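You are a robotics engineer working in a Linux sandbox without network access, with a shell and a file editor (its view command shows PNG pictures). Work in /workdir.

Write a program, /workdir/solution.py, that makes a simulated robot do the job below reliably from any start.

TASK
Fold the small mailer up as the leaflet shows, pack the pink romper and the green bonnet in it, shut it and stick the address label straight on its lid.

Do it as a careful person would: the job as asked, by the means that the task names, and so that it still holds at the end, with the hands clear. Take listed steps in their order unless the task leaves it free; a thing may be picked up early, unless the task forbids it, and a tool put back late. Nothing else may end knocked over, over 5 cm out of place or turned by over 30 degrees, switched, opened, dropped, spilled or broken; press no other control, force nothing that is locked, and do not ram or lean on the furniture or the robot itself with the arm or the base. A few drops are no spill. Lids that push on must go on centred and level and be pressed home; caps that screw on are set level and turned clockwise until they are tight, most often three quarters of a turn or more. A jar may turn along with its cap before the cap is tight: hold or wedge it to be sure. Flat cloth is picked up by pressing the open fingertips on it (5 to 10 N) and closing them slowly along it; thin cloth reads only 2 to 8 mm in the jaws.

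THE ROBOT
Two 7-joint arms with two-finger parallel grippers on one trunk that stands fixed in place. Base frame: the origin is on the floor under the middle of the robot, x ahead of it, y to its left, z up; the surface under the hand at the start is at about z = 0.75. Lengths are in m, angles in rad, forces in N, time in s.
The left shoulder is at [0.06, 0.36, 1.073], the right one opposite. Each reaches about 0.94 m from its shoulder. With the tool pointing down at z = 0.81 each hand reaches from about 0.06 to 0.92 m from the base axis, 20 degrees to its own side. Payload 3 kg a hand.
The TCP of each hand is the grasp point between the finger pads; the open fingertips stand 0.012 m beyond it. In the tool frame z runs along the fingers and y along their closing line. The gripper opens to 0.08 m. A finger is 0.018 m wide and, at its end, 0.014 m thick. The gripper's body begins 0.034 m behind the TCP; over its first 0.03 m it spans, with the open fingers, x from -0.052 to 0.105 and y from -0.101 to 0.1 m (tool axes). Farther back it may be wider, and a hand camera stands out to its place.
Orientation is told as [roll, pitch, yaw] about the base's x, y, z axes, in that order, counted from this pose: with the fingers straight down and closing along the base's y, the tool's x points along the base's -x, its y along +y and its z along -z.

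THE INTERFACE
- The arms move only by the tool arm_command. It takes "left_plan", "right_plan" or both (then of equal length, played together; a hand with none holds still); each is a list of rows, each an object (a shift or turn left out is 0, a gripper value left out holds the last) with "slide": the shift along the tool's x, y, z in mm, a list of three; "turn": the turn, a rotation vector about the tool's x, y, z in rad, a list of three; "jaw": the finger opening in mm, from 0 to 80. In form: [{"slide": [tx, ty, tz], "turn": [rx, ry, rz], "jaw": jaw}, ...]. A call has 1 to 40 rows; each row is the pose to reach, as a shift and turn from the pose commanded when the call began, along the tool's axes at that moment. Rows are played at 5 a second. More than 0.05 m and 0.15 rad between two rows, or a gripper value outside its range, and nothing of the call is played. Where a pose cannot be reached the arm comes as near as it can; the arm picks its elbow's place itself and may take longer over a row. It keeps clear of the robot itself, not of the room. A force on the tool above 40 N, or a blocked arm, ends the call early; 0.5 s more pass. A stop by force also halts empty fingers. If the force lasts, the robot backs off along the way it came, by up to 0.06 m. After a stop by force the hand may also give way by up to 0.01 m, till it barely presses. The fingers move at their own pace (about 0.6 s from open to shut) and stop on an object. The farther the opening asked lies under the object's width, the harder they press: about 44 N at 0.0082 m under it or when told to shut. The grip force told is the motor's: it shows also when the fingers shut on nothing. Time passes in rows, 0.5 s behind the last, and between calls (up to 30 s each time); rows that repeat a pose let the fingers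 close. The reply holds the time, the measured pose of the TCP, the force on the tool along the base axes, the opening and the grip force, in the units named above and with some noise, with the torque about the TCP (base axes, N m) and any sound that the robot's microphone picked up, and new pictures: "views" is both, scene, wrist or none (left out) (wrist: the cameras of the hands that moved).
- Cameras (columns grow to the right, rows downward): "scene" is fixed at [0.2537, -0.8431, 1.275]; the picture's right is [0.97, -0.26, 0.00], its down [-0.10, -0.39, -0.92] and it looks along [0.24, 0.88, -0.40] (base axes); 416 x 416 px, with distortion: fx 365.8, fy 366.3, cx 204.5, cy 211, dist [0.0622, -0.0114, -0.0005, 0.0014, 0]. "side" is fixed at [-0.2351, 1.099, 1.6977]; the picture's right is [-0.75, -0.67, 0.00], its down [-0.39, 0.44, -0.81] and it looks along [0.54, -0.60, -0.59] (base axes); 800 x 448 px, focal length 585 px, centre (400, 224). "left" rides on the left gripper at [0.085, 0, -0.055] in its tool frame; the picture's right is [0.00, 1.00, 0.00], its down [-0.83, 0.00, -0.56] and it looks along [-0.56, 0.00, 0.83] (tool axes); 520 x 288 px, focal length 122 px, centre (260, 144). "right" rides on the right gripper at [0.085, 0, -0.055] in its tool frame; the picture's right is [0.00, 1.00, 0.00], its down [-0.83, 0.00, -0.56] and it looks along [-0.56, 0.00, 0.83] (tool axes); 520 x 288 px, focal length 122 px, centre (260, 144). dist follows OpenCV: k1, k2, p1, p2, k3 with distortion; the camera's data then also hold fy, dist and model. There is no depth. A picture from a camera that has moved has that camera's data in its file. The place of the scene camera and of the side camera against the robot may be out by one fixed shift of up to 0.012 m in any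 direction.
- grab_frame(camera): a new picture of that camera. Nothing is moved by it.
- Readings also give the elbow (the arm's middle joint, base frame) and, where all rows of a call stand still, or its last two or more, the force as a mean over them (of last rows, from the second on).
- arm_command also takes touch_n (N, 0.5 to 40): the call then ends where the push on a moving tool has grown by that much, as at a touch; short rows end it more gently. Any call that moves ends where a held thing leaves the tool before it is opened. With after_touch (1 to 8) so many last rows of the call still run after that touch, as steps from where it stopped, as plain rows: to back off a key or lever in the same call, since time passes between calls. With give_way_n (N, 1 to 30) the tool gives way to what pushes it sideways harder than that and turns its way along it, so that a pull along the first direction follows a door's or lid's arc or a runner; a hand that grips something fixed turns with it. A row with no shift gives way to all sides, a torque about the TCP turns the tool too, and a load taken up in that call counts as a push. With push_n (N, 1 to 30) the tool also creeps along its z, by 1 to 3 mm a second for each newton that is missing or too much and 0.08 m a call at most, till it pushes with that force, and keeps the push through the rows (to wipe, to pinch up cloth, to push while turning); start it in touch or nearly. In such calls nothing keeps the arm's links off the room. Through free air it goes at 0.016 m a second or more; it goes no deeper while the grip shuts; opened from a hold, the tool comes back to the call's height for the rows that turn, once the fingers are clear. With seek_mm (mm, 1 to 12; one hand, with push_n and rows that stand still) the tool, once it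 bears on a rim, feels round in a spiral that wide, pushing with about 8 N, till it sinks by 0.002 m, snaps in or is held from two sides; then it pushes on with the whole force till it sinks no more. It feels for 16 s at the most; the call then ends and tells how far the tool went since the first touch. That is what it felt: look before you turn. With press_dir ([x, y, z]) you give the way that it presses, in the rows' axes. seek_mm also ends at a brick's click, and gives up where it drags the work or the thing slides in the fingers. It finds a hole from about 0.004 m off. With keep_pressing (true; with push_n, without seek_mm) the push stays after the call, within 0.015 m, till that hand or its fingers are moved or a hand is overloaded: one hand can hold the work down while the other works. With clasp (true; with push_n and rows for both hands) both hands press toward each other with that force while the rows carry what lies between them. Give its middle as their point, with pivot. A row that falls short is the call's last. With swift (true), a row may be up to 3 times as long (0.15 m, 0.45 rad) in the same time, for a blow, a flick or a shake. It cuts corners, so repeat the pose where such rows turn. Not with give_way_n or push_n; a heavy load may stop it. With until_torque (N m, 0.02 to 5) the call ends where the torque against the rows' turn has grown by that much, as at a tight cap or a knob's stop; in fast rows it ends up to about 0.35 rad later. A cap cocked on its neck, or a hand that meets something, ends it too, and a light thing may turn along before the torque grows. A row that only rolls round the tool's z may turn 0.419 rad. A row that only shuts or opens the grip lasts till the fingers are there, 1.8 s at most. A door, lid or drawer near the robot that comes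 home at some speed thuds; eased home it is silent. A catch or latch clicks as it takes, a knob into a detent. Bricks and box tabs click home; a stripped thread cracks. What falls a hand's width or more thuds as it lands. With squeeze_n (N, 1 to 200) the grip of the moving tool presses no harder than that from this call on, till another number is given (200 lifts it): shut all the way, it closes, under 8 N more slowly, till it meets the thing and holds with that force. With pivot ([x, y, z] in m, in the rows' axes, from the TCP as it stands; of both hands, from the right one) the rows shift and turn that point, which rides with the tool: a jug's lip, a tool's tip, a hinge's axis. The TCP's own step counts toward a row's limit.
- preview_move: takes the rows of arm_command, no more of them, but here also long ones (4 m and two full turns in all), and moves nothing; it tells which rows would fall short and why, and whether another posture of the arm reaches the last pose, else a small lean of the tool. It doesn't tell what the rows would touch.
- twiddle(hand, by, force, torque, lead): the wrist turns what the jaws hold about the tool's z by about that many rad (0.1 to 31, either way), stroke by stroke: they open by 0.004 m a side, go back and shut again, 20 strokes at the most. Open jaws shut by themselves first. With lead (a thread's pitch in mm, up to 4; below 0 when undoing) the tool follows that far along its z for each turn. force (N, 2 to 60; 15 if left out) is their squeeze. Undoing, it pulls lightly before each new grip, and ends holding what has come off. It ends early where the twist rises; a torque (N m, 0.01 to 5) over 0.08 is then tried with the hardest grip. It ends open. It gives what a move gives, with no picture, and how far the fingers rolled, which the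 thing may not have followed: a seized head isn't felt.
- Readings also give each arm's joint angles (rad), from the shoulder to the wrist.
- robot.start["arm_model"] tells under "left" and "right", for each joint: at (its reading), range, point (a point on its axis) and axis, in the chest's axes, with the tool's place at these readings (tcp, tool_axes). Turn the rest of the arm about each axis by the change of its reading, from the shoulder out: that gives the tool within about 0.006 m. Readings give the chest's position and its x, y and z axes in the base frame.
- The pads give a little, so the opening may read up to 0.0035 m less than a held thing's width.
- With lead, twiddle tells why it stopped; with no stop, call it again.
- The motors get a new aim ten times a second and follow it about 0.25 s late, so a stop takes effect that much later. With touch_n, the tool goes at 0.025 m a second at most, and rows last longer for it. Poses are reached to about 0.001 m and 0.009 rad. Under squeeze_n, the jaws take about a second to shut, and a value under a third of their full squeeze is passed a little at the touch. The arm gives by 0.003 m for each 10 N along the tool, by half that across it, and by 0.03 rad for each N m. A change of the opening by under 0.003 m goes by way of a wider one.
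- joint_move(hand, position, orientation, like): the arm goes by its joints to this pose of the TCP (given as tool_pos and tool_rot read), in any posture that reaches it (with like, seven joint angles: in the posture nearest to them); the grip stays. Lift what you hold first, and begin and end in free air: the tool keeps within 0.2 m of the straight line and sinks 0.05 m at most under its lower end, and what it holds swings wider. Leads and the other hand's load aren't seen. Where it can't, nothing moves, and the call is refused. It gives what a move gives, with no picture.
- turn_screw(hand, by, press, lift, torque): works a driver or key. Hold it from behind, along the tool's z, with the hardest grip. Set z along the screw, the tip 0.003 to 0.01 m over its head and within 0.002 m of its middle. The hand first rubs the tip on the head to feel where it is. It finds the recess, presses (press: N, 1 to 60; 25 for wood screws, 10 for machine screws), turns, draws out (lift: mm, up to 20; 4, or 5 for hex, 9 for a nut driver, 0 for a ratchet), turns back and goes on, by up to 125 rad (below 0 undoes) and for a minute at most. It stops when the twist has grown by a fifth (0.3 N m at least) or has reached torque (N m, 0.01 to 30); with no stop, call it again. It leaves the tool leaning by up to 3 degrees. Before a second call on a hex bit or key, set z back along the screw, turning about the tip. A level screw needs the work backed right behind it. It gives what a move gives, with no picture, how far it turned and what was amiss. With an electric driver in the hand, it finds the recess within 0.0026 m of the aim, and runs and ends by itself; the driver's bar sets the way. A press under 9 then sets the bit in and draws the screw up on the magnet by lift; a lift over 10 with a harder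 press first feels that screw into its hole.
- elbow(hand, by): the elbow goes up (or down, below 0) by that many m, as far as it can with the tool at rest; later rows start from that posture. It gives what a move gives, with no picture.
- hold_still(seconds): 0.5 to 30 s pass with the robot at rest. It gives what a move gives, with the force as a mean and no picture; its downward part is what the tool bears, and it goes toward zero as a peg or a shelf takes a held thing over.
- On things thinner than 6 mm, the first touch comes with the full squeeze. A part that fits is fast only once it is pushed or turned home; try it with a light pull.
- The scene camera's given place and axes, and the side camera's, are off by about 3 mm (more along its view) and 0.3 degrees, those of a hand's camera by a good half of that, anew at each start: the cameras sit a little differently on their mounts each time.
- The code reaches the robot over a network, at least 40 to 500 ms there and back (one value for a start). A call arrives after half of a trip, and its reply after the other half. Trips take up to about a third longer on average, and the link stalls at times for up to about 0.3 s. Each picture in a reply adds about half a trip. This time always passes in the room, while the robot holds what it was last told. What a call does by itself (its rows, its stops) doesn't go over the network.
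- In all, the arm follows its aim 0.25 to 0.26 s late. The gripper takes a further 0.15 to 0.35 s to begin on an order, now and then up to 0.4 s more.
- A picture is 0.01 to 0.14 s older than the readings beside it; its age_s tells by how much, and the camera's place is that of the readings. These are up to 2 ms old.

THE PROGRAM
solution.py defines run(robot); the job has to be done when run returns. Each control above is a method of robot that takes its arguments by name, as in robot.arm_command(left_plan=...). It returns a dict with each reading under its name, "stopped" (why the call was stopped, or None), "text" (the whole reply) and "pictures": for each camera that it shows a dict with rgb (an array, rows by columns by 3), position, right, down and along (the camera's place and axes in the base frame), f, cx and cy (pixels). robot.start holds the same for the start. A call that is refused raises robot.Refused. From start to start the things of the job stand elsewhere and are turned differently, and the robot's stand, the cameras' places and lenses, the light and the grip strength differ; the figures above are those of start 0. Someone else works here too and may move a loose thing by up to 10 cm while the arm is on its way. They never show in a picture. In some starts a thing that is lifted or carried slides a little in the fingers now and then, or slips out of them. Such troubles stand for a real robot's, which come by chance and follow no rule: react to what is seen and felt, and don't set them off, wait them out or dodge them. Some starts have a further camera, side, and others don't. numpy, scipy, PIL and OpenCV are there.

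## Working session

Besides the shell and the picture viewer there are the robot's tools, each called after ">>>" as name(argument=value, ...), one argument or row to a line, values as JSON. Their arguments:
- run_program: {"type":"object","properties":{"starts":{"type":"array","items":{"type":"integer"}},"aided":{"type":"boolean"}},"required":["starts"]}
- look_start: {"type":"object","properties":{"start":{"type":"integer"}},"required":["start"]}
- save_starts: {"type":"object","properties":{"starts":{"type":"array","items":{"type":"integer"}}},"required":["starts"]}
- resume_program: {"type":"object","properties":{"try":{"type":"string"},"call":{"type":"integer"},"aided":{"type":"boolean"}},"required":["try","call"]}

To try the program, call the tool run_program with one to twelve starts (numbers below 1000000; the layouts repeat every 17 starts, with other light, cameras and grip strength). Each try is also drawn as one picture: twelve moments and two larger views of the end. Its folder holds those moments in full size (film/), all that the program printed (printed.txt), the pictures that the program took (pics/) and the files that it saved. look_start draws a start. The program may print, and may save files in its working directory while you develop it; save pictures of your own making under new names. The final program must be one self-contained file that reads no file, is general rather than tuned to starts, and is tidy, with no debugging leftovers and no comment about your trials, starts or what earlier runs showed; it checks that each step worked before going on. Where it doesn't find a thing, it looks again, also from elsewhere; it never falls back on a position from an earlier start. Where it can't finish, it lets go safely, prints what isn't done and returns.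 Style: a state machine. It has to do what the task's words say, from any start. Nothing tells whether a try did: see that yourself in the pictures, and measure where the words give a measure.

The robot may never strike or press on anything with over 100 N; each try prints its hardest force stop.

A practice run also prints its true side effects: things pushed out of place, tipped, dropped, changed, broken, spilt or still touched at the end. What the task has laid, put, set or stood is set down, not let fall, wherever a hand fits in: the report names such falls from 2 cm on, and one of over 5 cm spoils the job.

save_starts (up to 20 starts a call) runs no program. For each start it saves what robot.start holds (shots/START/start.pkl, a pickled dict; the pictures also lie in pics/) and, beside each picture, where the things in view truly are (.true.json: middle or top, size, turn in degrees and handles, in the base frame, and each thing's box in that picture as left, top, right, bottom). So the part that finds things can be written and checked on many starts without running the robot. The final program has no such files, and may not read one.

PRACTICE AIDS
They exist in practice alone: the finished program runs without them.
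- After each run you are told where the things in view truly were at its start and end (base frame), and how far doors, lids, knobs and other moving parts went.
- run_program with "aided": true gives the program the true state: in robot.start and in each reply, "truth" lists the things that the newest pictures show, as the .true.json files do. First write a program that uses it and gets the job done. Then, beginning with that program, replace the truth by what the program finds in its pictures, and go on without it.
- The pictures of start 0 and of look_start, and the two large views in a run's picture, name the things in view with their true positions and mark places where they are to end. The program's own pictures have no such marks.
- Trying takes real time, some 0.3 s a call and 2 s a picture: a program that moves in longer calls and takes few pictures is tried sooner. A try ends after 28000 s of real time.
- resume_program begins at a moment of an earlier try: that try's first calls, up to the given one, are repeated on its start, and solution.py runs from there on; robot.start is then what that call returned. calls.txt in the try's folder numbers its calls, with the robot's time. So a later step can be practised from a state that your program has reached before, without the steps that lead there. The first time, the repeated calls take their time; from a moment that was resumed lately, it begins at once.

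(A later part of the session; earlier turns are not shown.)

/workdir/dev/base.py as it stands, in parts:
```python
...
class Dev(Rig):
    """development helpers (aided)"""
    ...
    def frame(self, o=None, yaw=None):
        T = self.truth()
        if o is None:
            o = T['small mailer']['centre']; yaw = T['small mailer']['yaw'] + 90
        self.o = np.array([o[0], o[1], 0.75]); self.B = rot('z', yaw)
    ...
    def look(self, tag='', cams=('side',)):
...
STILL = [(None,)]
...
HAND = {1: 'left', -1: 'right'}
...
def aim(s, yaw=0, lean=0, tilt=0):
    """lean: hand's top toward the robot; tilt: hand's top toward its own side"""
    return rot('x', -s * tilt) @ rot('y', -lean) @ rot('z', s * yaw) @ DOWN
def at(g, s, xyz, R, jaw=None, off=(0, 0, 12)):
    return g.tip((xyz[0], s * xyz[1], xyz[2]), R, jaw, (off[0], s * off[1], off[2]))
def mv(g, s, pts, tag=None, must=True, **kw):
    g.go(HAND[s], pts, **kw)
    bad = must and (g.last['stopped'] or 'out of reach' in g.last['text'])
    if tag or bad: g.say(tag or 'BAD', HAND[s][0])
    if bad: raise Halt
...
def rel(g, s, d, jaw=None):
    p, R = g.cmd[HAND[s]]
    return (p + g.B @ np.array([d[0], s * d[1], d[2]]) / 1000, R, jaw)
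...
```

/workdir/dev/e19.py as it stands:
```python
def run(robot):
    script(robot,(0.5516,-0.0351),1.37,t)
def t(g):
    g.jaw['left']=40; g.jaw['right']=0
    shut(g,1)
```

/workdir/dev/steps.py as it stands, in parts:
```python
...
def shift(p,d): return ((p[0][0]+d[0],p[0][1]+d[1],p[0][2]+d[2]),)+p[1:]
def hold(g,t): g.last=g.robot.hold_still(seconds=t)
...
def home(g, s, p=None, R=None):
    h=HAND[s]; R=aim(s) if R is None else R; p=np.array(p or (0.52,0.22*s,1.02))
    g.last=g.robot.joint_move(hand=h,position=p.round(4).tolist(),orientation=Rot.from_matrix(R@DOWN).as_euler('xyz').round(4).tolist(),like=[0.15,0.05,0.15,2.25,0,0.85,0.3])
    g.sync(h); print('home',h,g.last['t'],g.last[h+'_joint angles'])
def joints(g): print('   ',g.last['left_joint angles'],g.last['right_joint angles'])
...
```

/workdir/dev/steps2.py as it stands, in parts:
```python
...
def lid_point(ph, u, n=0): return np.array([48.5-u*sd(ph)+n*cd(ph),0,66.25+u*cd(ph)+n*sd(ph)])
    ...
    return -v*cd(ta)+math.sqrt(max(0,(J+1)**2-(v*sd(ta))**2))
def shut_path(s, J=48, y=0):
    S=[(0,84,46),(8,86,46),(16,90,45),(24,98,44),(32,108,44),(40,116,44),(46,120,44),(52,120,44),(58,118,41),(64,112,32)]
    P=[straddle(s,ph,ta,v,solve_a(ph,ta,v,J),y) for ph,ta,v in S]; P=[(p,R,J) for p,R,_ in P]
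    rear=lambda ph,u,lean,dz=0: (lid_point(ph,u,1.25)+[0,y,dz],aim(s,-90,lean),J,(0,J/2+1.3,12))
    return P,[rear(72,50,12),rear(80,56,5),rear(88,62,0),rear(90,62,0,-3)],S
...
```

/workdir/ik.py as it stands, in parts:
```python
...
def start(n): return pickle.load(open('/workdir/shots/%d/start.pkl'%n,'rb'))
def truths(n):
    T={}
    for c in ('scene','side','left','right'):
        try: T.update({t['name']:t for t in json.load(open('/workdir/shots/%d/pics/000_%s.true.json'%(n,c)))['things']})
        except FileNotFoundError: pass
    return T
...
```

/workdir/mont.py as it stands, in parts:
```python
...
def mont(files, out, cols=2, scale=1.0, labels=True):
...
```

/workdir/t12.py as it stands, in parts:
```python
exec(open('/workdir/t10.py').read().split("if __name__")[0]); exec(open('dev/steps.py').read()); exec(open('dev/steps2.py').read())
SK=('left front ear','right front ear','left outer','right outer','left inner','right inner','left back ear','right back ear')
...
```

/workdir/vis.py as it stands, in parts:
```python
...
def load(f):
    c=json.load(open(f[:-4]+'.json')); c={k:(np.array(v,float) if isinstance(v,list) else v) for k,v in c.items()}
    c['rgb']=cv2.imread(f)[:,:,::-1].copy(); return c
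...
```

View /workdir/runs/053_start9/film.png

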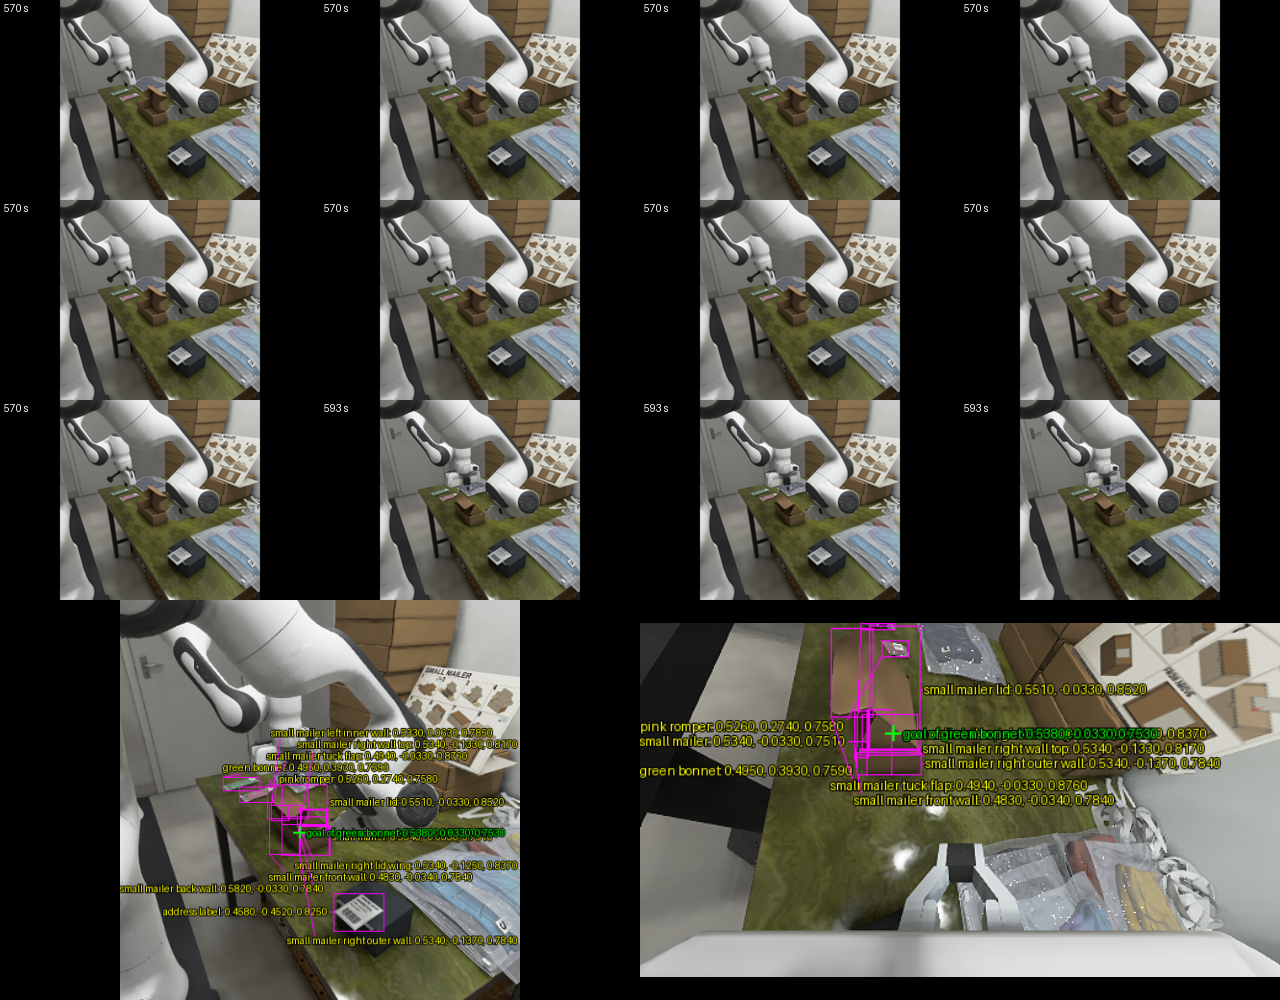

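```bash
cd /workdir && grep -A14 -E "^## p(24|40|52)" runs/053_start9/log.txt | grep -E "##|left_wrist|left_tool" | cut -c1-200; ls runs/053_start9/film runs/053_start9/pics
```

```text
## p24
left_tool_pos: [0.5509, -0.0342, 0.8909]
left_tool_rot: [-0.065, -0.009, -1.543]
left_wrist_force: [0.9, -0.2, 3.0]
left_wrist_torque: [0.0, 0.02, 0.01]
## p40
left_tool_pos: [0.5466, -0.0357, 0.8728]
left_tool_rot: [0.082, -0.009, -1.543]
left_wrist_force: [-2.1, 2.5, 21.1]
left_wrist_torque: [-0.01, -0.25, 0.06]
## p52
left_tool_pos: [0.5415, -0.036, 0.8535]
left_tool_rot: [0.244, -0.007, -1.546]
left_wrist_force: [-0.2, 0.0, 10.2]
left_wrist_torque: [-0.02, -0.31, 0.09]
runs/053_start9/film:
00_570s.png
01_570s.png
02_570s.png
03_570s.png
04_570s.png
05_570s.png
06_570s.png
07_570s.png
08_570s.png
09_593s.png
10_593s.png
11_593s.png

runs/053_start9/pics:
322_scene.json
322_scene.png
325_left.json
325_left.png
327_left.json
327_left.png
329_left.json
329_left.png
331_left.json
331_left.png
333_left.json
333_left.png
335_left.json
335_left.png
337_left.json
337_left.png
338_side.json
338_side.png
```

```bash
cd /workdir && python3 - <<'E'
s=open('dev/steps2.py').read()
a=s.index('def shut_path')
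s=s[:a]+'''def shut_path(s, J=32, y=0):
    rear=lambda ph,a,lean,j=J,n=0: (lid_point(ph,93.5-a,1.25+n)+[0,y,0],aim(s,-90,lean),j,(0,j/2+1.3,12))
    L=[rear(0,-50,-20,n=12),rear(0,-14,-20,n=14),rear(0,4,-20,n=14),rear(0,9,-20,n=6)]
    W=[rear(6,12,-20),rear(10,18,-20),rear(13,25,-19),rear(15,33,-17)]
    C=[rear(ph,33,ph-33) for ph in (22,30,38,46,52,58)]+[rear(63,33,24)]
    O=[rear(63+1.2*k,33,24-3*k,J+4*k) for k in range(1,9)]
    Q=[rear(ph,a,0,J+32,n) for ph,a,n in ((78,31,0),(84,29,0),(90,27,0),(90,27,-3))]
    return L,W,C,O,Q
def shut(g, s=1):
    A=lambda P: [at(g,s,*q) for q in P]; L,W,C,O,Q=shut_path(s); cams=(HAND[s],)
    mv(g,s,A([shift(L[0],(-40,30,40)),L[0],L[1]])+STILL*2,'s0')
    mv(g,s,A(L[2:])+STILL,'land',step=0.006); g.look('',cams)
    mv(g,s,A(W[:2])+STILL,'w10',step=0.004); g.look('',cams)
    mv(g,s,A(W[2:])+STILL,'w15',step=0.004); g.look('',cams)
    mv(g,s,A(C[:3])+STILL,'c38',step=0.005); g.look('',cams)
    mv(g,s,A(C[3:])+STILL,'c63',step=0.005); g.look('',cams); joints(g)
    mv(g,s,A(O)+STILL*2,'open',must=False); g.look('',cams)
    mv(g,s,A(Q)+STILL*2,'p90',step=0.005); g.look('',cams)
    mv(g,s,[rel(g,s,(0,0,12))]+STILL*3,step=0.003); g.look('eased',cams)
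    mv(g,s,A(Q[-2:])+STILL*2,'p90',step=0.005); hold(g,20)
    mv(g,s,[rel(g,s,(0,0,30)),rel(g,s,(0,20,110))],step=0.02); g.look('rest',cams+('side',))
'''
open('dev/steps2.py','w').write(s)
E
cat dev/base.py dev/steps.py dev/steps2.py dev/e19.py > solution.py
```

```text
(no output)
```

>>> resume_program(
  try="051_start9",
  call=277,
  aided=true,
)

```text
start 9: the program ran to its end; ended at 621 s after 22 calls; force stops 0; side effects: none; picture: runs/054_start9/film.png
truly, at the start (base frame, m): small mailer middle [0.488, -0.049, 0.751], turned -91.0 degrees; pink romper middle [0.526, 0.274, 0.758], turned 7.0 degrees; small mailer inside top [0.492, -0.049, 0.753], turned -91.0 degrees; green bonnet middle [0.495, 0.393, 0.759], turned 9.0 degrees; address label middle [0.458, -0.452, 0.825], turned -81.0 degrees; small mailer left inner wall middle [0.492, 0.158, 0.751], turned to -0.0 degrees (shut 90.0, open 0.0); small mailer left wall top middle [0.491, 0.123, 0.751], turned to -0.0 degrees (shut 90.0, open 0.0); small mailer left outer wall middle [0.49, 0.087, 0.751], turned to -0.0 degrees (shut 90.0, open 0.0); small mailer left back ear middle [0.57, 0.071, 0.751], turned to 0.0 degrees (shut 90.0, open 0.0); small mailer right back ear middle [0.565, -0.171, 0.751], turned to 0.0 degrees (shut 90.0, open 0.0); small mailer right lid wing middle [0.646, -0.167, 0.751], turned to 0.0 degrees (shut 90.0, open 0.0); small mailer left front ear middle [0.411, 0.074, 0.751], turned to -0.0 degrees (shut 90.0, open 0.0); small mailer right wall top middle [0.485, -0.221, 0.751], turned to -0.0 degrees (shut 90.0, open 0.0); small mailer right inner wall middle [0.484, -0.256, 0.751], turned to -0.0 degrees (shut 90.0, open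 0.0); small mailer right outer wall middle [0.485, -0.185, 0.751], turned to -0.0 degrees (shut 90.0, open 0.0); small mailer left lid wing middle [0.65, 0.064, 0.751], turned to 0.0 degrees (shut 90.0, open 0.0)
truly, at the end (base frame, m): pink romper middle [0.526, 0.274, 0.758], turned 7.0 degrees; small mailer inside top [0.541, -0.036, 0.753], turned -89.0 degrees; green bonnet middle [0.495, 0.393, 0.759], turned 9.0 degrees; address label middle [0.458, -0.452, 0.825], turned -81.0 degrees; small mailer lid middle [0.538, -0.036, 0.821], turned to 83.8 degrees (shut 90.0, open 0.0); small mailer tuck flap middle [0.491, -0.037, 0.796], turned to 93.7 degrees (shut 90.0, open 0.0); small mailer left wall top middle [0.535, 0.065, 0.817], turned to 87.4 degrees (shut 90.0, open 0.0); small mailer front wall middle [0.485, -0.037, 0.783], turned to 82.4 degrees (shut 90.0, open 0.0); small mailer left lid wing middle [0.534, 0.057, 0.797], turned to 88.9 degrees (shut 90.0, open 0.0); small mailer right wall top middle [0.54, -0.136, 0.817], turned to 82.8 degrees (shut 90.0, open 0.0); small mailer back wall middle [0.585, -0.034, 0.784], turned to 91.2 degrees (shut 90.0, open 0.0); small mailer left outer wall middle [0.535, 0.068, 0.784], turned to 89.6 degrees (shut 90.0, open 0.0); small mailer right lid wing middle [0.539, -0.128, 0.797], turned to 89.4 degrees (shut 90.0, open 0.0); small mailer right front ear middle [0.508, -0.137, 0.785], turned to 89.4 degrees (shut 90.0, open 0.0); small mailer right outer wall middle [0.54, -0.139, 0.784], turned to 89.6 degrees (shut 90.0, open 0.0); label feeder middle [0.501, -0.445, 0.787], turned -81.0 degrees
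truly, parts that move: small mailer left inner wall turns from 90 (shut) to 0 (open) degrees: -0 at the start, -0 to 91.9 on the way, 91.9 at the end; small mailer left wall top turns from 90 (shut) to 0 (open) degrees: -0 at the start, -0 to 87.5 on the way, 87.4 at the end; small mailer left outer wall turns from 90 (shut) to 0 (open) degrees: -0 at the start, -0 to 89.6 on the way, 89.6 at the end; small mailer left back ear turns from 90 (shut) to 0 (open) degrees: 0 at the start, 0 to 89.4 on the way, 89.4 at the end; small mailer right back ear turns from 90 (shut) to 0 (open) degrees: 0 at the start, 0 to 0 on the way, 0 at the end; small mailer right lid wing turns from 90 (shut) to 0 (open) degrees: 0 at the start, 0 to 89.5 on the way, 89.4 at the end; small mailer left front ear turns from 90 (shut) to 0 (open) degrees: -0 at the start, -0 to 89.4 on the way, 89.4 at the end; small mailer right wall top turns from 90 (shut) to 0 (open) degrees: -0 at the start, -0 to 82.9 on the way, 82.8 at the end
s0 t=574 l(47.8 1.1 179.6) F(-0.0 -0.1 0.6) w31.7 g0
land t=576 l(39.9 1.1 157.4) F(0.3 -0.1 3.1) w32.1 g0
  LOOK  bw=88 fw=88 lbe=89 liw=92 llw=86 low=90 lwt=88 l=3 rlw=90 rwt=83 tf=87 box[0.0, 0.0, 1.0] yaw1 tilt0
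w10 t=579 l(20.9 1.0 147.9) F(0.3 0.2 3.1) w32.1 g0
  LOOK  bw=90 fw=88 liw=92 llw=86 low=90 lwt=88 l=9 rlw=90 row=90 rwt=83 tf=96 box[-3.0, 0.0, 1.0] yaw1 tilt0
w15 t=581 l(18.1 0.7 132.2) F(1.1 0.9 5.1) w32.1 g2
  LOOK  bw=91 fw=88 liw=92 llw=86 low=90 lwt=87 l=10 rlw=90 row=90 rwt=83 tf=124 box[-3.0, 0.0, 1.0] yaw1 tilt0
c38 t=584 l(-4.2 0.7 115.6) F(-0.9 -1.8 6.0) w32.6 g3
  LOOK  bw=91 fw=88 lfe=89 liw=92 llw=87 low=90 lwt=87 l=32 rlw=90 rwt=83 tf=127 box[-4.0, 0.0, 1.0] yaw2 tilt0
c63 t=587 l(-20.6 0.5 90.3) F(-0.5 0.0 5.0) w32.9 g4
  LOOK  bw=91 fw=88 lfe=89 liw=92 llw=88 lwt=87 l=58 riw=96 rlw=90 rwt=83 tf=126 box[-4.0, 0.0, 1.0] yaw2 tilt0
    [0.759, 0.456, -0.072, 2.136, -0.852, 0.33, -0.056] [-0.138, 0.105, -0.026, 2.402, 1.393, 0.986, 0.396]
open t=590 l(-41.2 0.8 87.3) F(0.8 0.4 4.7) w64.3 g0
  LOOK  bw=91 fw=83 lfe=89 liw=92 llw=89 lwt=87 l=66 rfe=89 rlw=89 rwt=83 tf=101 box[-10.0, 0.0, 1.0] yaw1 tilt0
p90 t=593 l(-51.3 0.8 66.1) F(-0.9 0.5 4.7) w64.2 g0
  LOOK  bw=91 fw=82 lfe=89 liw=92 llw=89 lwt=87 l=91 rfe=89 rlw=89 rwt=83 tf=88 box[-15.0, 0.0, 1.0] yaw1 tilt0
  LOOK eased bw=91 fw=82 lfe=89 liw=92 llw=89 lwt=87 l=82 rfe=89 rlw=89 rwt=83 tf=95 box[-15.0, 0.0, 1.0] yaw1 tilt0
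p90 t=597 l(-51.2 -0.1 66.9) F(-0.4 1.8 3.0) w64.2 g0
  LOOK rest bw=91 fw=82 lfe=89 liw=92 llw=89 low=90 lwt=87 l=84 rlw=89 rwt=83 tf=94 box[-15.0, -1.0, 1.0] yaw1 tilt0
FRAME [ 0.5516 -0.0351] 1.37
```

```bash
cd /workdir; python3 - <<'E'
import json
for n in (9,0):
  for c in ('scene','right'):
    d=json.load(open('/workdir/shots/%d/pics/000_%s.true.json'%(n,c)))
    print(n,c,[k for k in d if k!='things'])
    for t in d['things']:
        if 'label' in t['name'] or 'goal' in t['name']: print(t)
E
cat > dev/e20.py <<'E'
def run(robot):
    g=Dev(robot); g.frame((0.5,0),0); g.look('',('scene','right'))
    T={}
    for c in ('scene','right'):
        T.update({t['name']:t for t in robot.grab_frame(camera=c)['truth']})
    t=T['address label']; g.frame(t['centre'],t['yaw']+90); s=-1
    home(g,s,(max(0.45,t['centre'][0]),-0.35,1.02))
    mv(g,s,[at(g,s,(0,0,190),aim(s),80),at(g,s,(10,0,120),aim(s))]+STILL*2,'a',views='wrist'); joints(g)
    print([x for x in g.last['truth'] if 'label' in x['name']])
    mv(g,s,[at(g,s,(-20,0,150),aim(s,-90,0,0)),at(g,s,(-60,0,110),aim(s,-90,25,0))]+STILL*2,'b',views='wrist',must=False); joints(g)
    mv(g,s,[at(g,s,(-60,0,90),aim(s,-90,45,0))]+STILL*2,'c',views='wrist',must=False); joints(g)
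    hold(g,10)
E
cat dev/base.py dev/steps.py dev/steps2.py dev/e20.py > solution.py
```

```text
9 scene ['time_s']
{'name': 'address label', 'centre': [0.458, -0.452, 0.825], 'size': [0.06, 0.08, 0.0], 'yaw': -81.0, 'tilt': 0, 'foot_top_z': [0.824, 0.826], 'box': [222, 305, 274, 344]}
9 right ['time_s']
{'name': 'address label', 'centre': [0.458, -0.452, 0.825], 'size': [0.06, 0.08, 0.0], 'yaw': -81.0, 'tilt': 0, 'foot_top_z': [0.824, 0.826], 'box': [105, 0, 162, 52]}
0 scene ['time_s']
{'name': 'address label', 'centre': [0.291, -0.298, 0.825], 'size': [0.06, 0.08, 0.0], 'yaw': -80.0, 'tilt': 0, 'foot_top_z': [0.824, 0.826], 'box': [122, 300, 174, 333]}
0 right ['time_s']
{'name': 'address label', 'centre': [0.291, -0.298, 0.825], 'size': [0.06, 0.08, 0.0], 'yaw': -80.0, 'tilt': 0, 'foot_top_z': [0.824, 0.826]}
```

>>> run_program(
  starts=[9,0,1,3],
  aided=true,
)

```text
start 9: the program ran to its end; ended at 22 s after 9 calls; force stops 0; side effects: none; picture: runs/055_start9/film.png
truly, at the start (base frame, m): small mailer middle [0.488, -0.049, 0.751], turned -91.0 degrees; pink romper middle [0.526, 0.274, 0.758], turned 7.0 degrees; small mailer inside top [0.492, -0.049, 0.753], turned -91.0 degrees; green bonnet middle [0.495, 0.393, 0.759], turned 9.0 degrees; address label middle [0.458, -0.452, 0.825], turned -81.0 degrees; small mailer left inner wall middle [0.492, 0.158, 0.751], turned to -0.0 degrees (shut 90.0, open 0.0); small mailer left wall top middle [0.491, 0.123, 0.751], turned to -0.0 degrees (shut 90.0, open 0.0); small mailer left outer wall middle [0.49, 0.087, 0.751], turned to -0.0 degrees (shut 90.0, open 0.0); small mailer left back ear middle [0.57, 0.071, 0.751], turned to 0.0 degrees (shut 90.0, open 0.0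); small mailer right back ear middle [0.565, -0.171, 0.751], turned to 0.0 degrees (shut 90.0, open 0.0); small mailer right lid wing middle [0.646, -0.167, 0.751], turned to 0.0 degrees (shut 90.0, open 0.0); small mailer left front ear middle [0.411, 0.074, 0.751], turned to -0.0 degrees (shut 90.0, open 0.0); small mailer right wall top middle [0.485, -0.221, 0.751], turned to -0.0 degrees (shut 90.0, open 0.0); small mailer right inner wall middle [0.484, -0.256, 0.751], turned to -0.0 degrees (shut 90.0, open 0.0); small mailer right outer wall middle [0.485, -0.185, 0.751], turned to -0.0 degrees (shut 90.0, open 0.0); small mailer left lid wing middle [0.65, 0.064, 0.751], turned to 0.0 degrees (shut 90.0, open 0.0)
truly, at the end (base frame, m): small mailer middle [0.488, -0.049, 0.751], turned -91.0 degrees; pink romper middle [0.526, 0.274, 0.758], turned 7.0 degrees; small mailer inside top [0.492, -0.049, 0.753], turned -91.0 degrees; green bonnet middle [0.495, 0.393, 0.759], turned 9.0 degrees; address label middle [0.458, -0.452, 0.825], turned -81.0 degrees; label feeder middle [0.501, -0.445, 0.787], turned -81.0 degrees; small mailer right inner wall middle [0.484, -0.256, 0.751], turned to -0.0 degrees (shut 90.0, open 0.0); small mailer right wall top middle [0.485, -0.221, 0.751], turned to -0.0 degrees (shut 90.0, open 0.0); small mailer left inner wall middle [0.492, 0.158, 0.751], turned to -0.0 degrees (shut 90.0, open 0.0); small mailer left wall top middle [0.491, 0.123, 0.751], turned to -0.0 degrees (shut 90.0, open 0.0); small mailer right outer wall middle [0.485, -0.185, 0.751], turned to -0.0 degrees (shut 90.0, open 0.0); small mailer right front ear middle [0.406, -0.169, 0.751], turned to -0.0 degrees (shut 90.0, open 0.0); small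 mailer left outer wall middle [0.49, 0.087, 0.751], turned to -0.0 degrees (shut 90.0, open 0.0); small mailer left back ear middle [0.57, 0.071, 0.751], turned to 0.0 degrees (shut 90.0, open 0.0); small mailer left front ear middle [0.411, 0.074, 0.751], turned to -0.0 degrees (shut 90.0, open 0.0); bagged light blue top middle [0.729, -0.522, 0.798], turned -88.0 degrees
truly, parts that move: small mailer left inner wall turns from 90 (shut) to 0 (open) degrees: -0 at the start, -0 to -0 on the way, -0 at the end; small mailer left wall top turns from 90 (shut) to 0 (open) degrees: -0 at the start, -0 to -0 on the way, -0 at the end; small mailer left outer wall turns from 90 (shut) to 0 (open) degrees: -0 at the start, -0 to -0 on the way, -0 at the end; small mailer left back ear turns from 90 (shut) to 0 (open) degrees: 0 at the start, 0 to 0 on the way, 0 at the end; small mailer right back ear turns from 90 (shut) to 0 (open) degrees: 0 at the start, 0 to 0 on the way, 0 at the end; small mailer right lid wing turns from 90 (shut) to 0 (open) degrees: 0 at the start, 0 to 0 on the way, 0 at the end; small mailer left front ear turns from 90 (shut) to 0 (open) degrees: -0 at the start, -0 to -0 on the way, -0 at the end; small mailer right wall top turns from 90 (shut) to 0 (open) degrees: -0 at the start, -0 to -0 on the way, -0 at the end
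  LOOK   box[-12.0, -49.0, 1.0] yaw-1 tilt0
home right 3.3 [0.005, -0.391, 0.021, 2.621, 0.01, 0.911, 0.017]
a t=5 r(10.1 -0.1 120.0) F(-0.4 0.2 -0.1) w79.8 g0
    [0.133, -0.138, 0.106, 2.351, 0.019, 0.927, 0.229] [-0.059, -0.016, -0.159, 2.672, -0.007, 0.483, -0.372]
[{'name': 'address label', 'centre': [0.458, -0.452, 0.825], 'size': [0.06, 0.08, 0.0], 'yaw': -81.0, 'tilt': 0, 'foot_top_z': [0.824, 0.826]}, {'name': 'label feeder', 'centre': [0.501, -0.445, 0.787], 'size': [0.12, 0.118, 0.075], 'yaw': -81.0, 'tilt': 0, 'foot_top_z': [0.75, 0.825]}]
b t=10 r(-60.4 0.0 110.8) F(0.7 0.9 -0.6) w79.8 g0
    [0.133, -0.138, 0.106, 2.351, 0.017, 0.927, 0.229] [0.967, -0.374, -1.196, 3.025, 0.846, -0.229, -2.871]
SHORT ['right hand out of reach, approached as far as the arm can: row 2 (row 2: joint 4, 6 at its end (1 is at the shoulder); short by 0.007 m and 0.105 rad)']
c t=11 r(-59.5 0.3 102.7) F(0.5 -0.2 -0.1) w79.8 g0
    [0.134, -0.138, 0.108, 2.353, 0.017, 0.927, 0.229] [1.199, -0.775, -1.534, 3.03, 0.86, -0.574, -3.142]

start 0: the program crashed; ended at 7 s after 6 calls; force stops 0; side effects: none; picture: runs/055_start0/film.png
truly, at the start (base frame, m): small mailer middle [0.341, 0.1, 0.751], turned -88.0 degrees; pink romper middle [0.355, 0.414, 0.758], turned -3.0 degrees; small mailer inside top [0.345, 0.101, 0.753], turned -88.0 degrees; green bonnet middle [0.319, 0.537, 0.759], turned 48.0 degrees; address label middle [0.291, -0.298, 0.825], turned -80.0 degrees; bagged navy top middle [0.617, 0.527, 0.782], turned -88.0 degrees; small mailer tuck flap middle [0.577, 0.109, 0.751], turned to -0.0 degrees (shut 90.0, open 0.0); front flap middle [0.879, 0.165, 0.877], turned to 0.0 degrees (shut 0.0, open 90.0); small mailer right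 lid wing middle [0.505, -0.01, 0.751], turned to 0.0 degrees (shut 90.0, open 0.0); mailer leaflet middle [0.99, 0.108, 1.05], turned -90.0 degrees; small mailer lid middle [0.501, 0.106, 0.751], turned to -0.0 degrees (shut 90.0, open 0.0); bagged checked shirt middle [0.672, 0.541, 0.763], turned -89.0 degrees; front flap middle [0.873, 0.166, 0.793], turned to 0.0 degrees (shut 0.0, open 90.0); small mailer left inner wall middle [0.333, 0.307, 0.751], turned to -0.0 degrees (shut 90.0, open 0.0); small mailer right back ear middle [0.424, -0.018, 0.751], turned to 0.0 degrees (shut 90.0, open 0.0); small mailer left wall top middle [0.335, 0.272, 0.751], turned to -0.0 degrees (shut 90.0, open 0.0)
truly, at the end (base frame, m): small mailer middle [0.341, 0.1, 0.751], turned -88.0 degrees; pink romper middle [0.355, 0.414, 0.758], turned -3.0 degrees; small mailer inside top [0.345, 0.101, 0.753], turned -88.0 degrees; green bonnet middle [0.319, 0.537, 0.759], turned 48.0 degrees; address label middle [0.291, -0.298, 0.825], turned -80.0 degrees; label feeder middle [0.334, -0.291, 0.787], turned -80.0 degrees; small mailer right inner wall middle [0.348, -0.106, 0.751], turned to -0.0 degrees (shut 90.0, open 0.0); bagged navy top middle [0.617, 0.527, 0.782], turned -88.0 degrees; small mailer right wall top middle [0.347, -0.071, 0.751], turned to -0.0 degrees (shut 90.0, open 0.0); bagged light blue top middle [0.579, -0.372, 0.798], turned -88.0 degrees; bagged grey top middle [0.579, -0.341, 0.783], turned -91.0 degrees; small mailer right outer wall middle [0.346, -0.036, 0.751], turned to -0.0 degrees (shut 90.0, open 0.0); small mailer right front ear middle [0.266, -0.023, 0.751], turned to -0.0 degrees (shut 90.0, open 0.0); bagged checked shirt middle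 [0.672, 0.541, 0.763], turned -89.0 degrees; small mailer left inner wall middle [0.333, 0.307, 0.751], turned to -0.0 degrees (shut 90.0, open 0.0); small mailer right back ear middle [0.424, -0.018, 0.751], turned to 0.0 degrees (shut 90.0, open 0.0)
truly, parts that move: small mailer tuck flap turns from 90 (shut) to 0 (open) degrees: -0 at the start, -0 to -0 on the way, -0 at the end; front flap turns from 0 (shut) to 90 (open) degrees: 0 at the start, 0 to 0 on the way, 0 at the end; small mailer right lid wing turns from 90 (shut) to 0 (open) degrees: 0 at the start, 0 to 0 on the way, 0 at the end; small mailer lid turns from 90 (shut) to 0 (open) degrees: -0 at the start, -0 to -0 on the way, -0 at the end; front flap turns from 0 (shut) to 90 (open) degrees: 0 at the start, 0 to 0 on the way, 0 at the end; small mailer left inner wall turns from 90 (shut) to 0 (open) degrees: -0 at the start, -0 to -0 on the way, -0 at the end; small mailer right back ear turns from 90 (shut) to 0 (open) degrees: 0 at the start, 0 to 0 on the way, 0 at the end; small mailer left wall top turns from 90 (shut) to 0 (open) degrees: -0 at the start, -0 to -0 on the way, -0 at the end
  LOOK   box[-159.0, 100.0, 1.0] yaw2 tilt0
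home right 4.0 [-0.002, -0.421, 0.026, 2.644, 0.016, 0.916, 0.012]
SHORT ['right hand out of reach, approached as far as the arm can: row 6 (row 6: joint 2, 4 at its end (1 is at the shoulder); short by 0.023 m and 0.0 rad)']
a t=7 r(3.8 0.3 179.6) F(-0.2 -0.7 0.9) w79.9 g0
Traceback (most recent call last):
  File "solution.py", line 419, in run
    mv(g,s,[at(g,s,(0,0,190),aim(s),80),at(g,s,(10,0,120),aim(s))]+STILL*2,'a',views='wrist'); joints(g)
    ~~^^^^^^^^^^^^^^^^^^^^^^^^^^^^^^^^^^^^^^^^^^^^^^^^^^^^^^^^^^^^^^^^^^^^^^^^^^^^^^^^^^^^^^^
  File "solution.py", line 144, in mv
    if bad: raise Halt
            ^^^^^^^^^^
<run_path>.Halt

start 1: the program ran to its end; ended at 22 s after 9 calls; force stops 0; side effects: none; picture: runs/055_start1/film.png
truly, at the start (base frame, m): small mailer middle [0.597, -0.05, 0.751], turned -90.0 degrees; pink romper middle [0.627, 0.27, 0.758], turned -7.0 degrees; small mailer inside top [0.601, -0.05, 0.753], turned -90.0 degrees; green bonnet middle [0.606, 0.399, 0.759], turned 82.0 degrees; address label middle [0.585, -0.407, 0.825], turned -111.0 degrees; small mailer right inner wall middle [0.597, -0.257, 0.751], turned to -0.0 degrees (shut 90.0, open 0.0); small mailer right wall top middle [0.597, -0.222, 0.751], turned to -0.0 degrees (shut 90.0, open 0.0); small mailer right outer wall middle [0.597, -0.186, 0.751], turned to -0.0 degrees (shut 90.0, open 0.0); small mailer right back ear middle [0.676, -0.171, 0.751], turned to 0.0 degrees (shut 90.0, open 0.0); label feeder middle [0.625, -0.422, 0.787], turned -111.0 degrees; small mailer right lid wing middle [0.757, -0.166, 0.751], turned to 0.0 degrees (shut 90.0, open 0.0); small mailer right front ear middle [0.518, -0.171, 0.751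], turned to -0.0 degrees (shut 90.0, open 0.0); small mailer left inner wall middle [0.597, 0.157, 0.751], turned to -0.0 degrees (shut 90.0, open 0.0); small mailer back wall middle [0.678, -0.05, 0.751], turned to -0.0 degrees (shut 90.0, open 0.0); small mailer left wall top middle [0.597, 0.122, 0.751], turned to -0.0 degrees (shut 90.0, open 0.0); small mailer lid middle [0.757, -0.05, 0.751], turned to -0.0 degrees (shut 90.0, open 0.0)
truly, at the end (base frame, m): small mailer middle [0.597, -0.05, 0.751], turned -90.0 degrees; pink romper middle [0.627, 0.27, 0.758], turned -7.0 degrees; small mailer inside top [0.601, -0.05, 0.753], turned -90.0 degrees; green bonnet middle [0.606, 0.399, 0.759], turned 82.0 degrees; address label middle [0.585, -0.407, 0.825], turned -111.0 degrees; label feeder middle [0.625, -0.422, 0.787], turned -111.0 degrees; small mailer right inner wall middle [0.597, -0.257, 0.751], turned to -0.0 degrees (shut 90.0, open 0.0); small mailer right wall top middle [0.597, -0.222, 0.751], turned to -0.0 degrees (shut 90.0, open 0.0); small mailer right outer wall middle [0.597, -0.186, 0.751], turned to -0.0 degrees (shut 90.0, open 0.0); small mailer right front ear middle [0.518, -0.171, 0.751], turned to -0.0 degrees (shut 90.0, open 0.0); small mailer right back ear middle [0.676, -0.171, 0.751], turned to 0.0 degrees (shut 90.0, open 0.0); small mailer left inner wall middle [0.597, 0.157, 0.751], turned to -0.0 degrees (shut 90.0, open 0.0); bagged grey top middle [0.829, -0.491, 0.783], turned -91.0 degrees; small mailer right lid wing middle [0.757, -0.166, 0.751], turned to 0.0 degrees (shut 90.0, open 0.0); small mailer left wall top middle [0.597, 0.122, 0.751], turned to -0.0 degrees (shut 90.0, open 0.0); bagged light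 blue top middle [0.829, -0.522, 0.798], turned -88.0 degrees
truly, parts that move: small mailer right inner wall turns from 90 (shut) to 0 (open) degrees: -0 at the start, -0 to -0 on the way, -0 at the end; small mailer right wall top turns from 90 (shut) to 0 (open) degrees: -0 at the start, -0 to -0 on the way, -0 at the end; small mailer right outer wall turns from 90 (shut) to 0 (open) degrees: -0 at the start, -0 to -0 on the way, -0 at the end; small mailer right back ear turns from 90 (shut) to 0 (open) degrees: 0 at the start, 0 to 0 on the way, 0 at the end; small mailer right lid wing turns from 90 (shut) to 0 (open) degrees: 0 at the start, 0 to 0 on the way, 0 at the end; small mailer right front ear turns from 90 (shut) to 0 (open) degrees: -0 at the start, -0 to -0 on the way, -0 at the end; small mailer left inner wall turns from 90 (shut) to 0 (open) degrees: -0 at the start, -0 to -0 on the way, -0 at the end; small mailer back wall turns from 90 (shut) to 0 (open) degrees: -0 at the start, -0 to -0 on the way, -0 at the end
  LOOK   box[97.0, -50.0, 1.0] yaw0 tilt0
home right 2.2 [-0.005, -0.009, 0.024, 2.22, 0.002, 0.929, 0.017]
a t=4 r(9.9 0.4 125.2) F(-0.5 0.1 0.3) w80.0 g0
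    [0.051, -0.218, 0.084, 2.447, 0.023, 0.913, 0.117] [-0.059, 0.251, -0.033, 2.269, 0.012, 0.625, 0.258]
[{'name': 'address label', 'centre': [0.585, -0.407, 0.825], 'size': [0.06, 0.08, 0.0], 'yaw': -111.0, 'tilt': 0, 'foot_top_z': [0.824, 0.826]}, {'name': 'label feeder', 'centre': [0.625, -0.422, 0.787], 'size': [0.12, 0.118, 0.075], 'yaw': -111.0, 'tilt': 0, 'foot_top_z': [0.75, 0.825]}]
b t=9 r(-59.3 0.8 111.5) F(0.7 -0.7 -0.4) w80.0 g0
    [0.051, -0.218, 0.084, 2.447, 0.023, 0.913, 0.117] [0.052, 0.143, -0.264, 2.569, -1.436, 0.031, 0.023]
c t=11 r(-59.7 0.0 91.5) F(0.2 0.5 0.5) w80.0 g0
    [0.051, -0.218, 0.084, 2.447, 0.023, 0.913, 0.117] [0.014, 0.173, -0.061, 2.541, -2.536, 0.393, 1.239]

start 3: the program ran to its end; ended at 21 s after 9 calls; force stops 0; side effects: none; picture: runs/055_start3/film.png
truly, at the start (base frame, m): small mailer middle [0.397, -0.1, 0.751], turned -90.0 degrees; pink romper middle [0.43, 0.205, 0.758], turned 0.0 degrees; small mailer inside top [0.401, -0.1, 0.753], turned -90.0 degrees; green bonnet middle [0.431, 0.336, 0.759], turned -73.0 degrees; address label middle [0.355, -0.489, 0.825], turned -83.0 degrees; small mailer right lid wing middle [0.557, -0.216, 0.751], turned to 0.0 degrees (shut 90.0, open 0.0); small mailer right back ear middle [0.476, -0.221, 0.751], turned to 0.0 degrees (shut 90.0, open 0.0); bagged navy top middle [0.667, 0.327, 0.782], turned -88.0 degrees; small mailer right wall top middle [0.397, -0.272, 0.751], turned to -0.0 degrees (shut 90.0, open 0.0); small mailer right inner wall middle [0.397, -0.307, 0.751], turned to -0.0 degrees (shut 90.0, open 0.0); small mailer right outer wall middle [0.397, -0.236, 0.751], turned to -0.0 degrees (shut 90.0, open 0.0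); small mailer left inner wall middle [0.397, 0.107, 0.751], turned to -0.0 degrees (shut 90.0, open 0.0); small mailer left back ear middle [0.476, 0.021, 0.751], turned to 0.0 degrees (shut 90.0, open 0.0); small mailer left lid wing middle [0.557, 0.016, 0.751], turned to 0.0 degrees (shut 90.0, open 0.0); small mailer left wall top middle [0.397, 0.072, 0.751], turned to -0.0 degrees (shut 90.0, open 0.0); small mailer lid middle [0.557, -0.1, 0.751], turned to -0.0 degrees (shut 90.0, open 0.0)
truly, at the end (base frame, m): small mailer middle [0.397, -0.1, 0.751], turned -90.0 degrees; pink romper middle [0.43, 0.205, 0.758], turned 0.0 degrees; small mailer inside top [0.401, -0.1, 0.753], turned -90.0 degrees; green bonnet middle [0.431, 0.336, 0.759], turned -73.0 degrees; address label middle [0.355, -0.489, 0.825], turned -83.0 degrees; label feeder middle [0.397, -0.483, 0.787], turned -83.0 degrees; small mailer right inner wall middle [0.397, -0.307, 0.751], turned to -0.0 degrees (shut 90.0, open 0.0); small mailer right wall top middle [0.397, -0.272, 0.751], turned to -0.0 degrees (shut 90.0, open 0.0); small mailer right outer wall middle [0.397, -0.236, 0.751], turned to -0.0 degrees (shut 90.0, open 0.0); small mailer right front ear middle [0.317, -0.221, 0.751], turned to -0.0 degrees (shut 90.0, open 0.0); bagged light blue top middle [0.629, -0.572, 0.798], turned -88.0 degrees; bagged grey top middle [0.629, -0.541, 0.783], turned -91.0 degrees; bagged navy top middle [0.667, 0.327, 0.782], turned -88.0 degrees; small mailer right back ear middle [0.476, -0.221, 0.751], turned to 0.0 degrees (shut 90.0, open 0.0); small mailer left inner wall middle [0.397, 0.107, 0.751], turned to -0.0 degrees (shut 90.0, open 0.0); small mailer left back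 ear middle [0.476, 0.021, 0.751], turned to 0.0 degrees (shut 90.0, open 0.0)
truly, parts that move: small mailer right lid wing turns from 90 (shut) to 0 (open) degrees: 0 at the start, 0 to 0 on the way, 0 at the end; small mailer right back ear turns from 90 (shut) to 0 (open) degrees: 0 at the start, 0 to 0 on the way, 0 at the end; small mailer right wall top turns from 90 (shut) to 0 (open) degrees: -0 at the start, -0 to -0 on the way, -0 at the end; small mailer right inner wall turns from 90 (shut) to 0 (open) degrees: -0 at the start, -0 to -0 on the way, -0 at the end; small mailer right outer wall turns from 90 (shut) to 0 (open) degrees: -0 at the start, -0 to -0 on the way, -0 at the end; small mailer left inner wall turns from 90 (shut) to 0 (open) degrees: -0 at the start, -0 to -0 on the way, -0 at the end; small mailer left back ear turns from 90 (shut) to 0 (open) degrees: 0 at the start, 0 to 0 on the way, 0 at the end; small mailer left lid wing turns from 90 (shut) to 0 (open) degrees: 0 at the start, 0 to 0 on the way, 0 at the end
  LOOK   box[-103.0, -100.0, 1.0] yaw0 tilt0
home right 2.9 [0.037, -0.419, -0.01, 2.644, -0.003, 0.915, 0.03]
a t=6 r(9.2 -1.0 121.0) F(-0.3 0.0 -0.6) w80.0 g0
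    [0.271, -0.14, 0.084, 2.236, 0.014, 1.045, 0.346] [-0.141, -0.262, -0.307, 2.941, -0.19, 0.459, -0.389]
[{'name': 'address label', 'centre': [0.355, -0.489, 0.825], 'size': [0.06, 0.08, 0.0], 'yaw': -83.0, 'tilt': 0, 'foot_top_z': [0.824, 0.826]}, {'name': 'label feeder', 'centre': [0.397, -0.483, 0.787], 'size': [0.12, 0.118, 0.075], 'yaw': -83.0, 'tilt': 0, 'foot_top_z': [0.75, 0.825]}]
SHORT ["right hand out of reach, approached as far as the arm can: row 14 (row 14: the arm would meet the robot's body; short by 0.014 m and 0.105 rad)"]
b t=9 r(-30.6 -1.3 139.1) F(0.8 -0.5 -0.1) w80.0 g0
    [0.271, -0.14, 0.086, 2.236, 0.014, 1.045, 0.346] [0.278, -0.757, -1.101, 3.028, -1.005, 0.702, -1.553]
SHORT ["right hand out of reach, approached as far as the arm can: row 1 (row 1: the arm would meet the robot's body; short by 0.013 m and 0.14 rad)"]
c t=10 r(-30.6 -1.3 139.1) F(-0.3 0.9 0.4) w80.0 g0
    [0.271, -0.14, 0.084, 2.236, 0.014, 1.045, 0.346] [0.278, -0.756, -1.1, 3.028, -1.004, 0.702, -1.553]
```

```bash
cd /workdir; ls -d runs/05[5-9]*; ls -la --time-style=full-iso runs/05[5-9]*/calls.txt runs/05[5-9]*/solution.py | cut -c30-
```

```text
runs/055_start0
runs/055_start1
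runs/055_start3
runs/055_start9
5 1970-01-01 00:00:00.000000000 +0000 runs/055_start0/calls.txt
5 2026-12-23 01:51:23.852739923 +0000 runs/055_start0/solution.py
6 1970-01-01 00:00:00.000000000 +0000 runs/055_start1/calls.txt
5 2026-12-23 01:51:22.851772809 +0000 runs/055_start1/solution.py
6 1970-01-01 00:00:00.000000000 +0000 runs/055_start3/calls.txt
5 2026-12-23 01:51:23.107678502 +0000 runs/055_start3/solution.py
7 1970-01-01 00:00:00.000000000 +0000 runs/055_start9/calls.txt
5 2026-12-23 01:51:22.534846779 +0000 runs/055_start9/solution.py
```

```bash
cd /workdir; ls runs/055_start1/pics runs/055_start9/pics | grep png; python3 - <<'E'
exec(open('/workdir/ik.py').read())
for n in range(17):
    T=truths(n); l=T.get('address label'); m=T['small mailer']
    print(n,m['centre'][:2],l and l['centre'][:2],l and l['yaw']+90, 'side' in start(n)['pictures'])
E
cat mont.py
```

```text
000_left.png
000_right.png
000_scene.png
000_side.png
001_scene.png
002_right.png
003_scene.png
004_right.png
006_right.png
007_right.png
009_right.png
000_left.png
000_right.png
000_scene.png
000_side.png
001_scene.png
002_right.png
003_scene.png
004_right.png
006_right.png
007_right.png
009_right.png
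0 [0.341, 0.1] [0.291, -0.298] 10.0 True
1 [0.597, -0.05] [0.585, -0.407] -21.0 True
2 [0.414, 0.099] [0.356, -0.254] -6.0 True
3 [0.397, -0.1] [0.355, -0.489] 7.0 True
4 [0.397, -0.05] [0.356, -0.429] 14.0 True
5 [0.547, -0.1] [0.547, -0.46] 0.0 True
6 [0.597, -0.05] [0.546, -0.403] -24.0 True
7 [0.418, 0.049] [0.372, -0.328] 14.0 True
8 [0.397, -0.05] [0.387, -0.438] -14.0 True
9 [0.488, -0.049] [0.458, -0.452] 9.0 True
10 [0.347, 0.1] [0.293, -0.284] 19.0 True
11 [0.389, 0.1] [0.381, -0.283] 13.0 True
12 [0.387, -0.051] [0.389, -0.432] -2.0 True
13 [0.547, 0.0] [0.526, -0.362] 4.0 True
14 [0.395, -0.05] [0.357, -0.414] -8.0 True
15 [0.597, -0.05] [0.584, -0.423] -4.0 True
16 [0.588, -0.05] [0.568, -0.405] -8.0 True
import sys, cv2, numpy as np
def mont(files, out, cols=2, scale=1.0, labels=True):
    ims=[cv2.imread(f) if isinstance(f,str) else f for f in files]
    ims=[cv2.resize(i,None,fx=scale,fy=scale,interpolation=cv2.INTER_CUBIC if scale>1 else cv2.INTER_AREA) for i in ims]
    h=max(i.shape[0] for i in ims); w=max(i.shape[1] for i in ims)
    rows=(len(ims)+cols-1)//cols
    M=np.zeros((rows*h,cols*w,3),np.uint8)
    for k,i in enumerate(ims):
        r,c=divmod(k,cols); M[r*h:r*h+i.shape[0],c*w:c*w+i.shape[1]]=i
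        if labels and isinstance(files[k],str):
            cv2.putText(M,'/'.join(files[k].split('/')[-3:]),(c*w+4,r*h+14),0,0.45,(0,0,255),1)
    cv2.imwrite(out,M)
if __name__=='__main__':
    mont(sys.argv[4:],sys.argv[1],int(sys.argv[2]),float(sys.argv[3]))
```

```bash
cd /workdir && python3 - <<'E'
from mont import mont
import cv2
R='runs/055_start1/pics/'
ims=[cv2.imread(R+f) for f in ('006_right.png','007_right.png','009_right.png')]+[cv2.imread('runs/055_start9/pics/009_right.png')]
mont([i[:,110:410] for i in ims],'v/lab.png',2,2.2)
ims=[cv2.imread('runs/055_start%d/pics/000_scene.png'%n) for n in (9,1,3,0)]
print([i.shape for i in ims])
mont([cv2.imread('runs/055_start9/pics/000_scene.png')[280:380,200:320],cv2.imread('runs/055_start0/pics/000_scene.png')[280:380,100:220]],'v/lab2.png',2,5)
E
```

```text
[(416, 416, 3), (416, 416, 3), (416, 416, 3), (416, 416, 3)]
```

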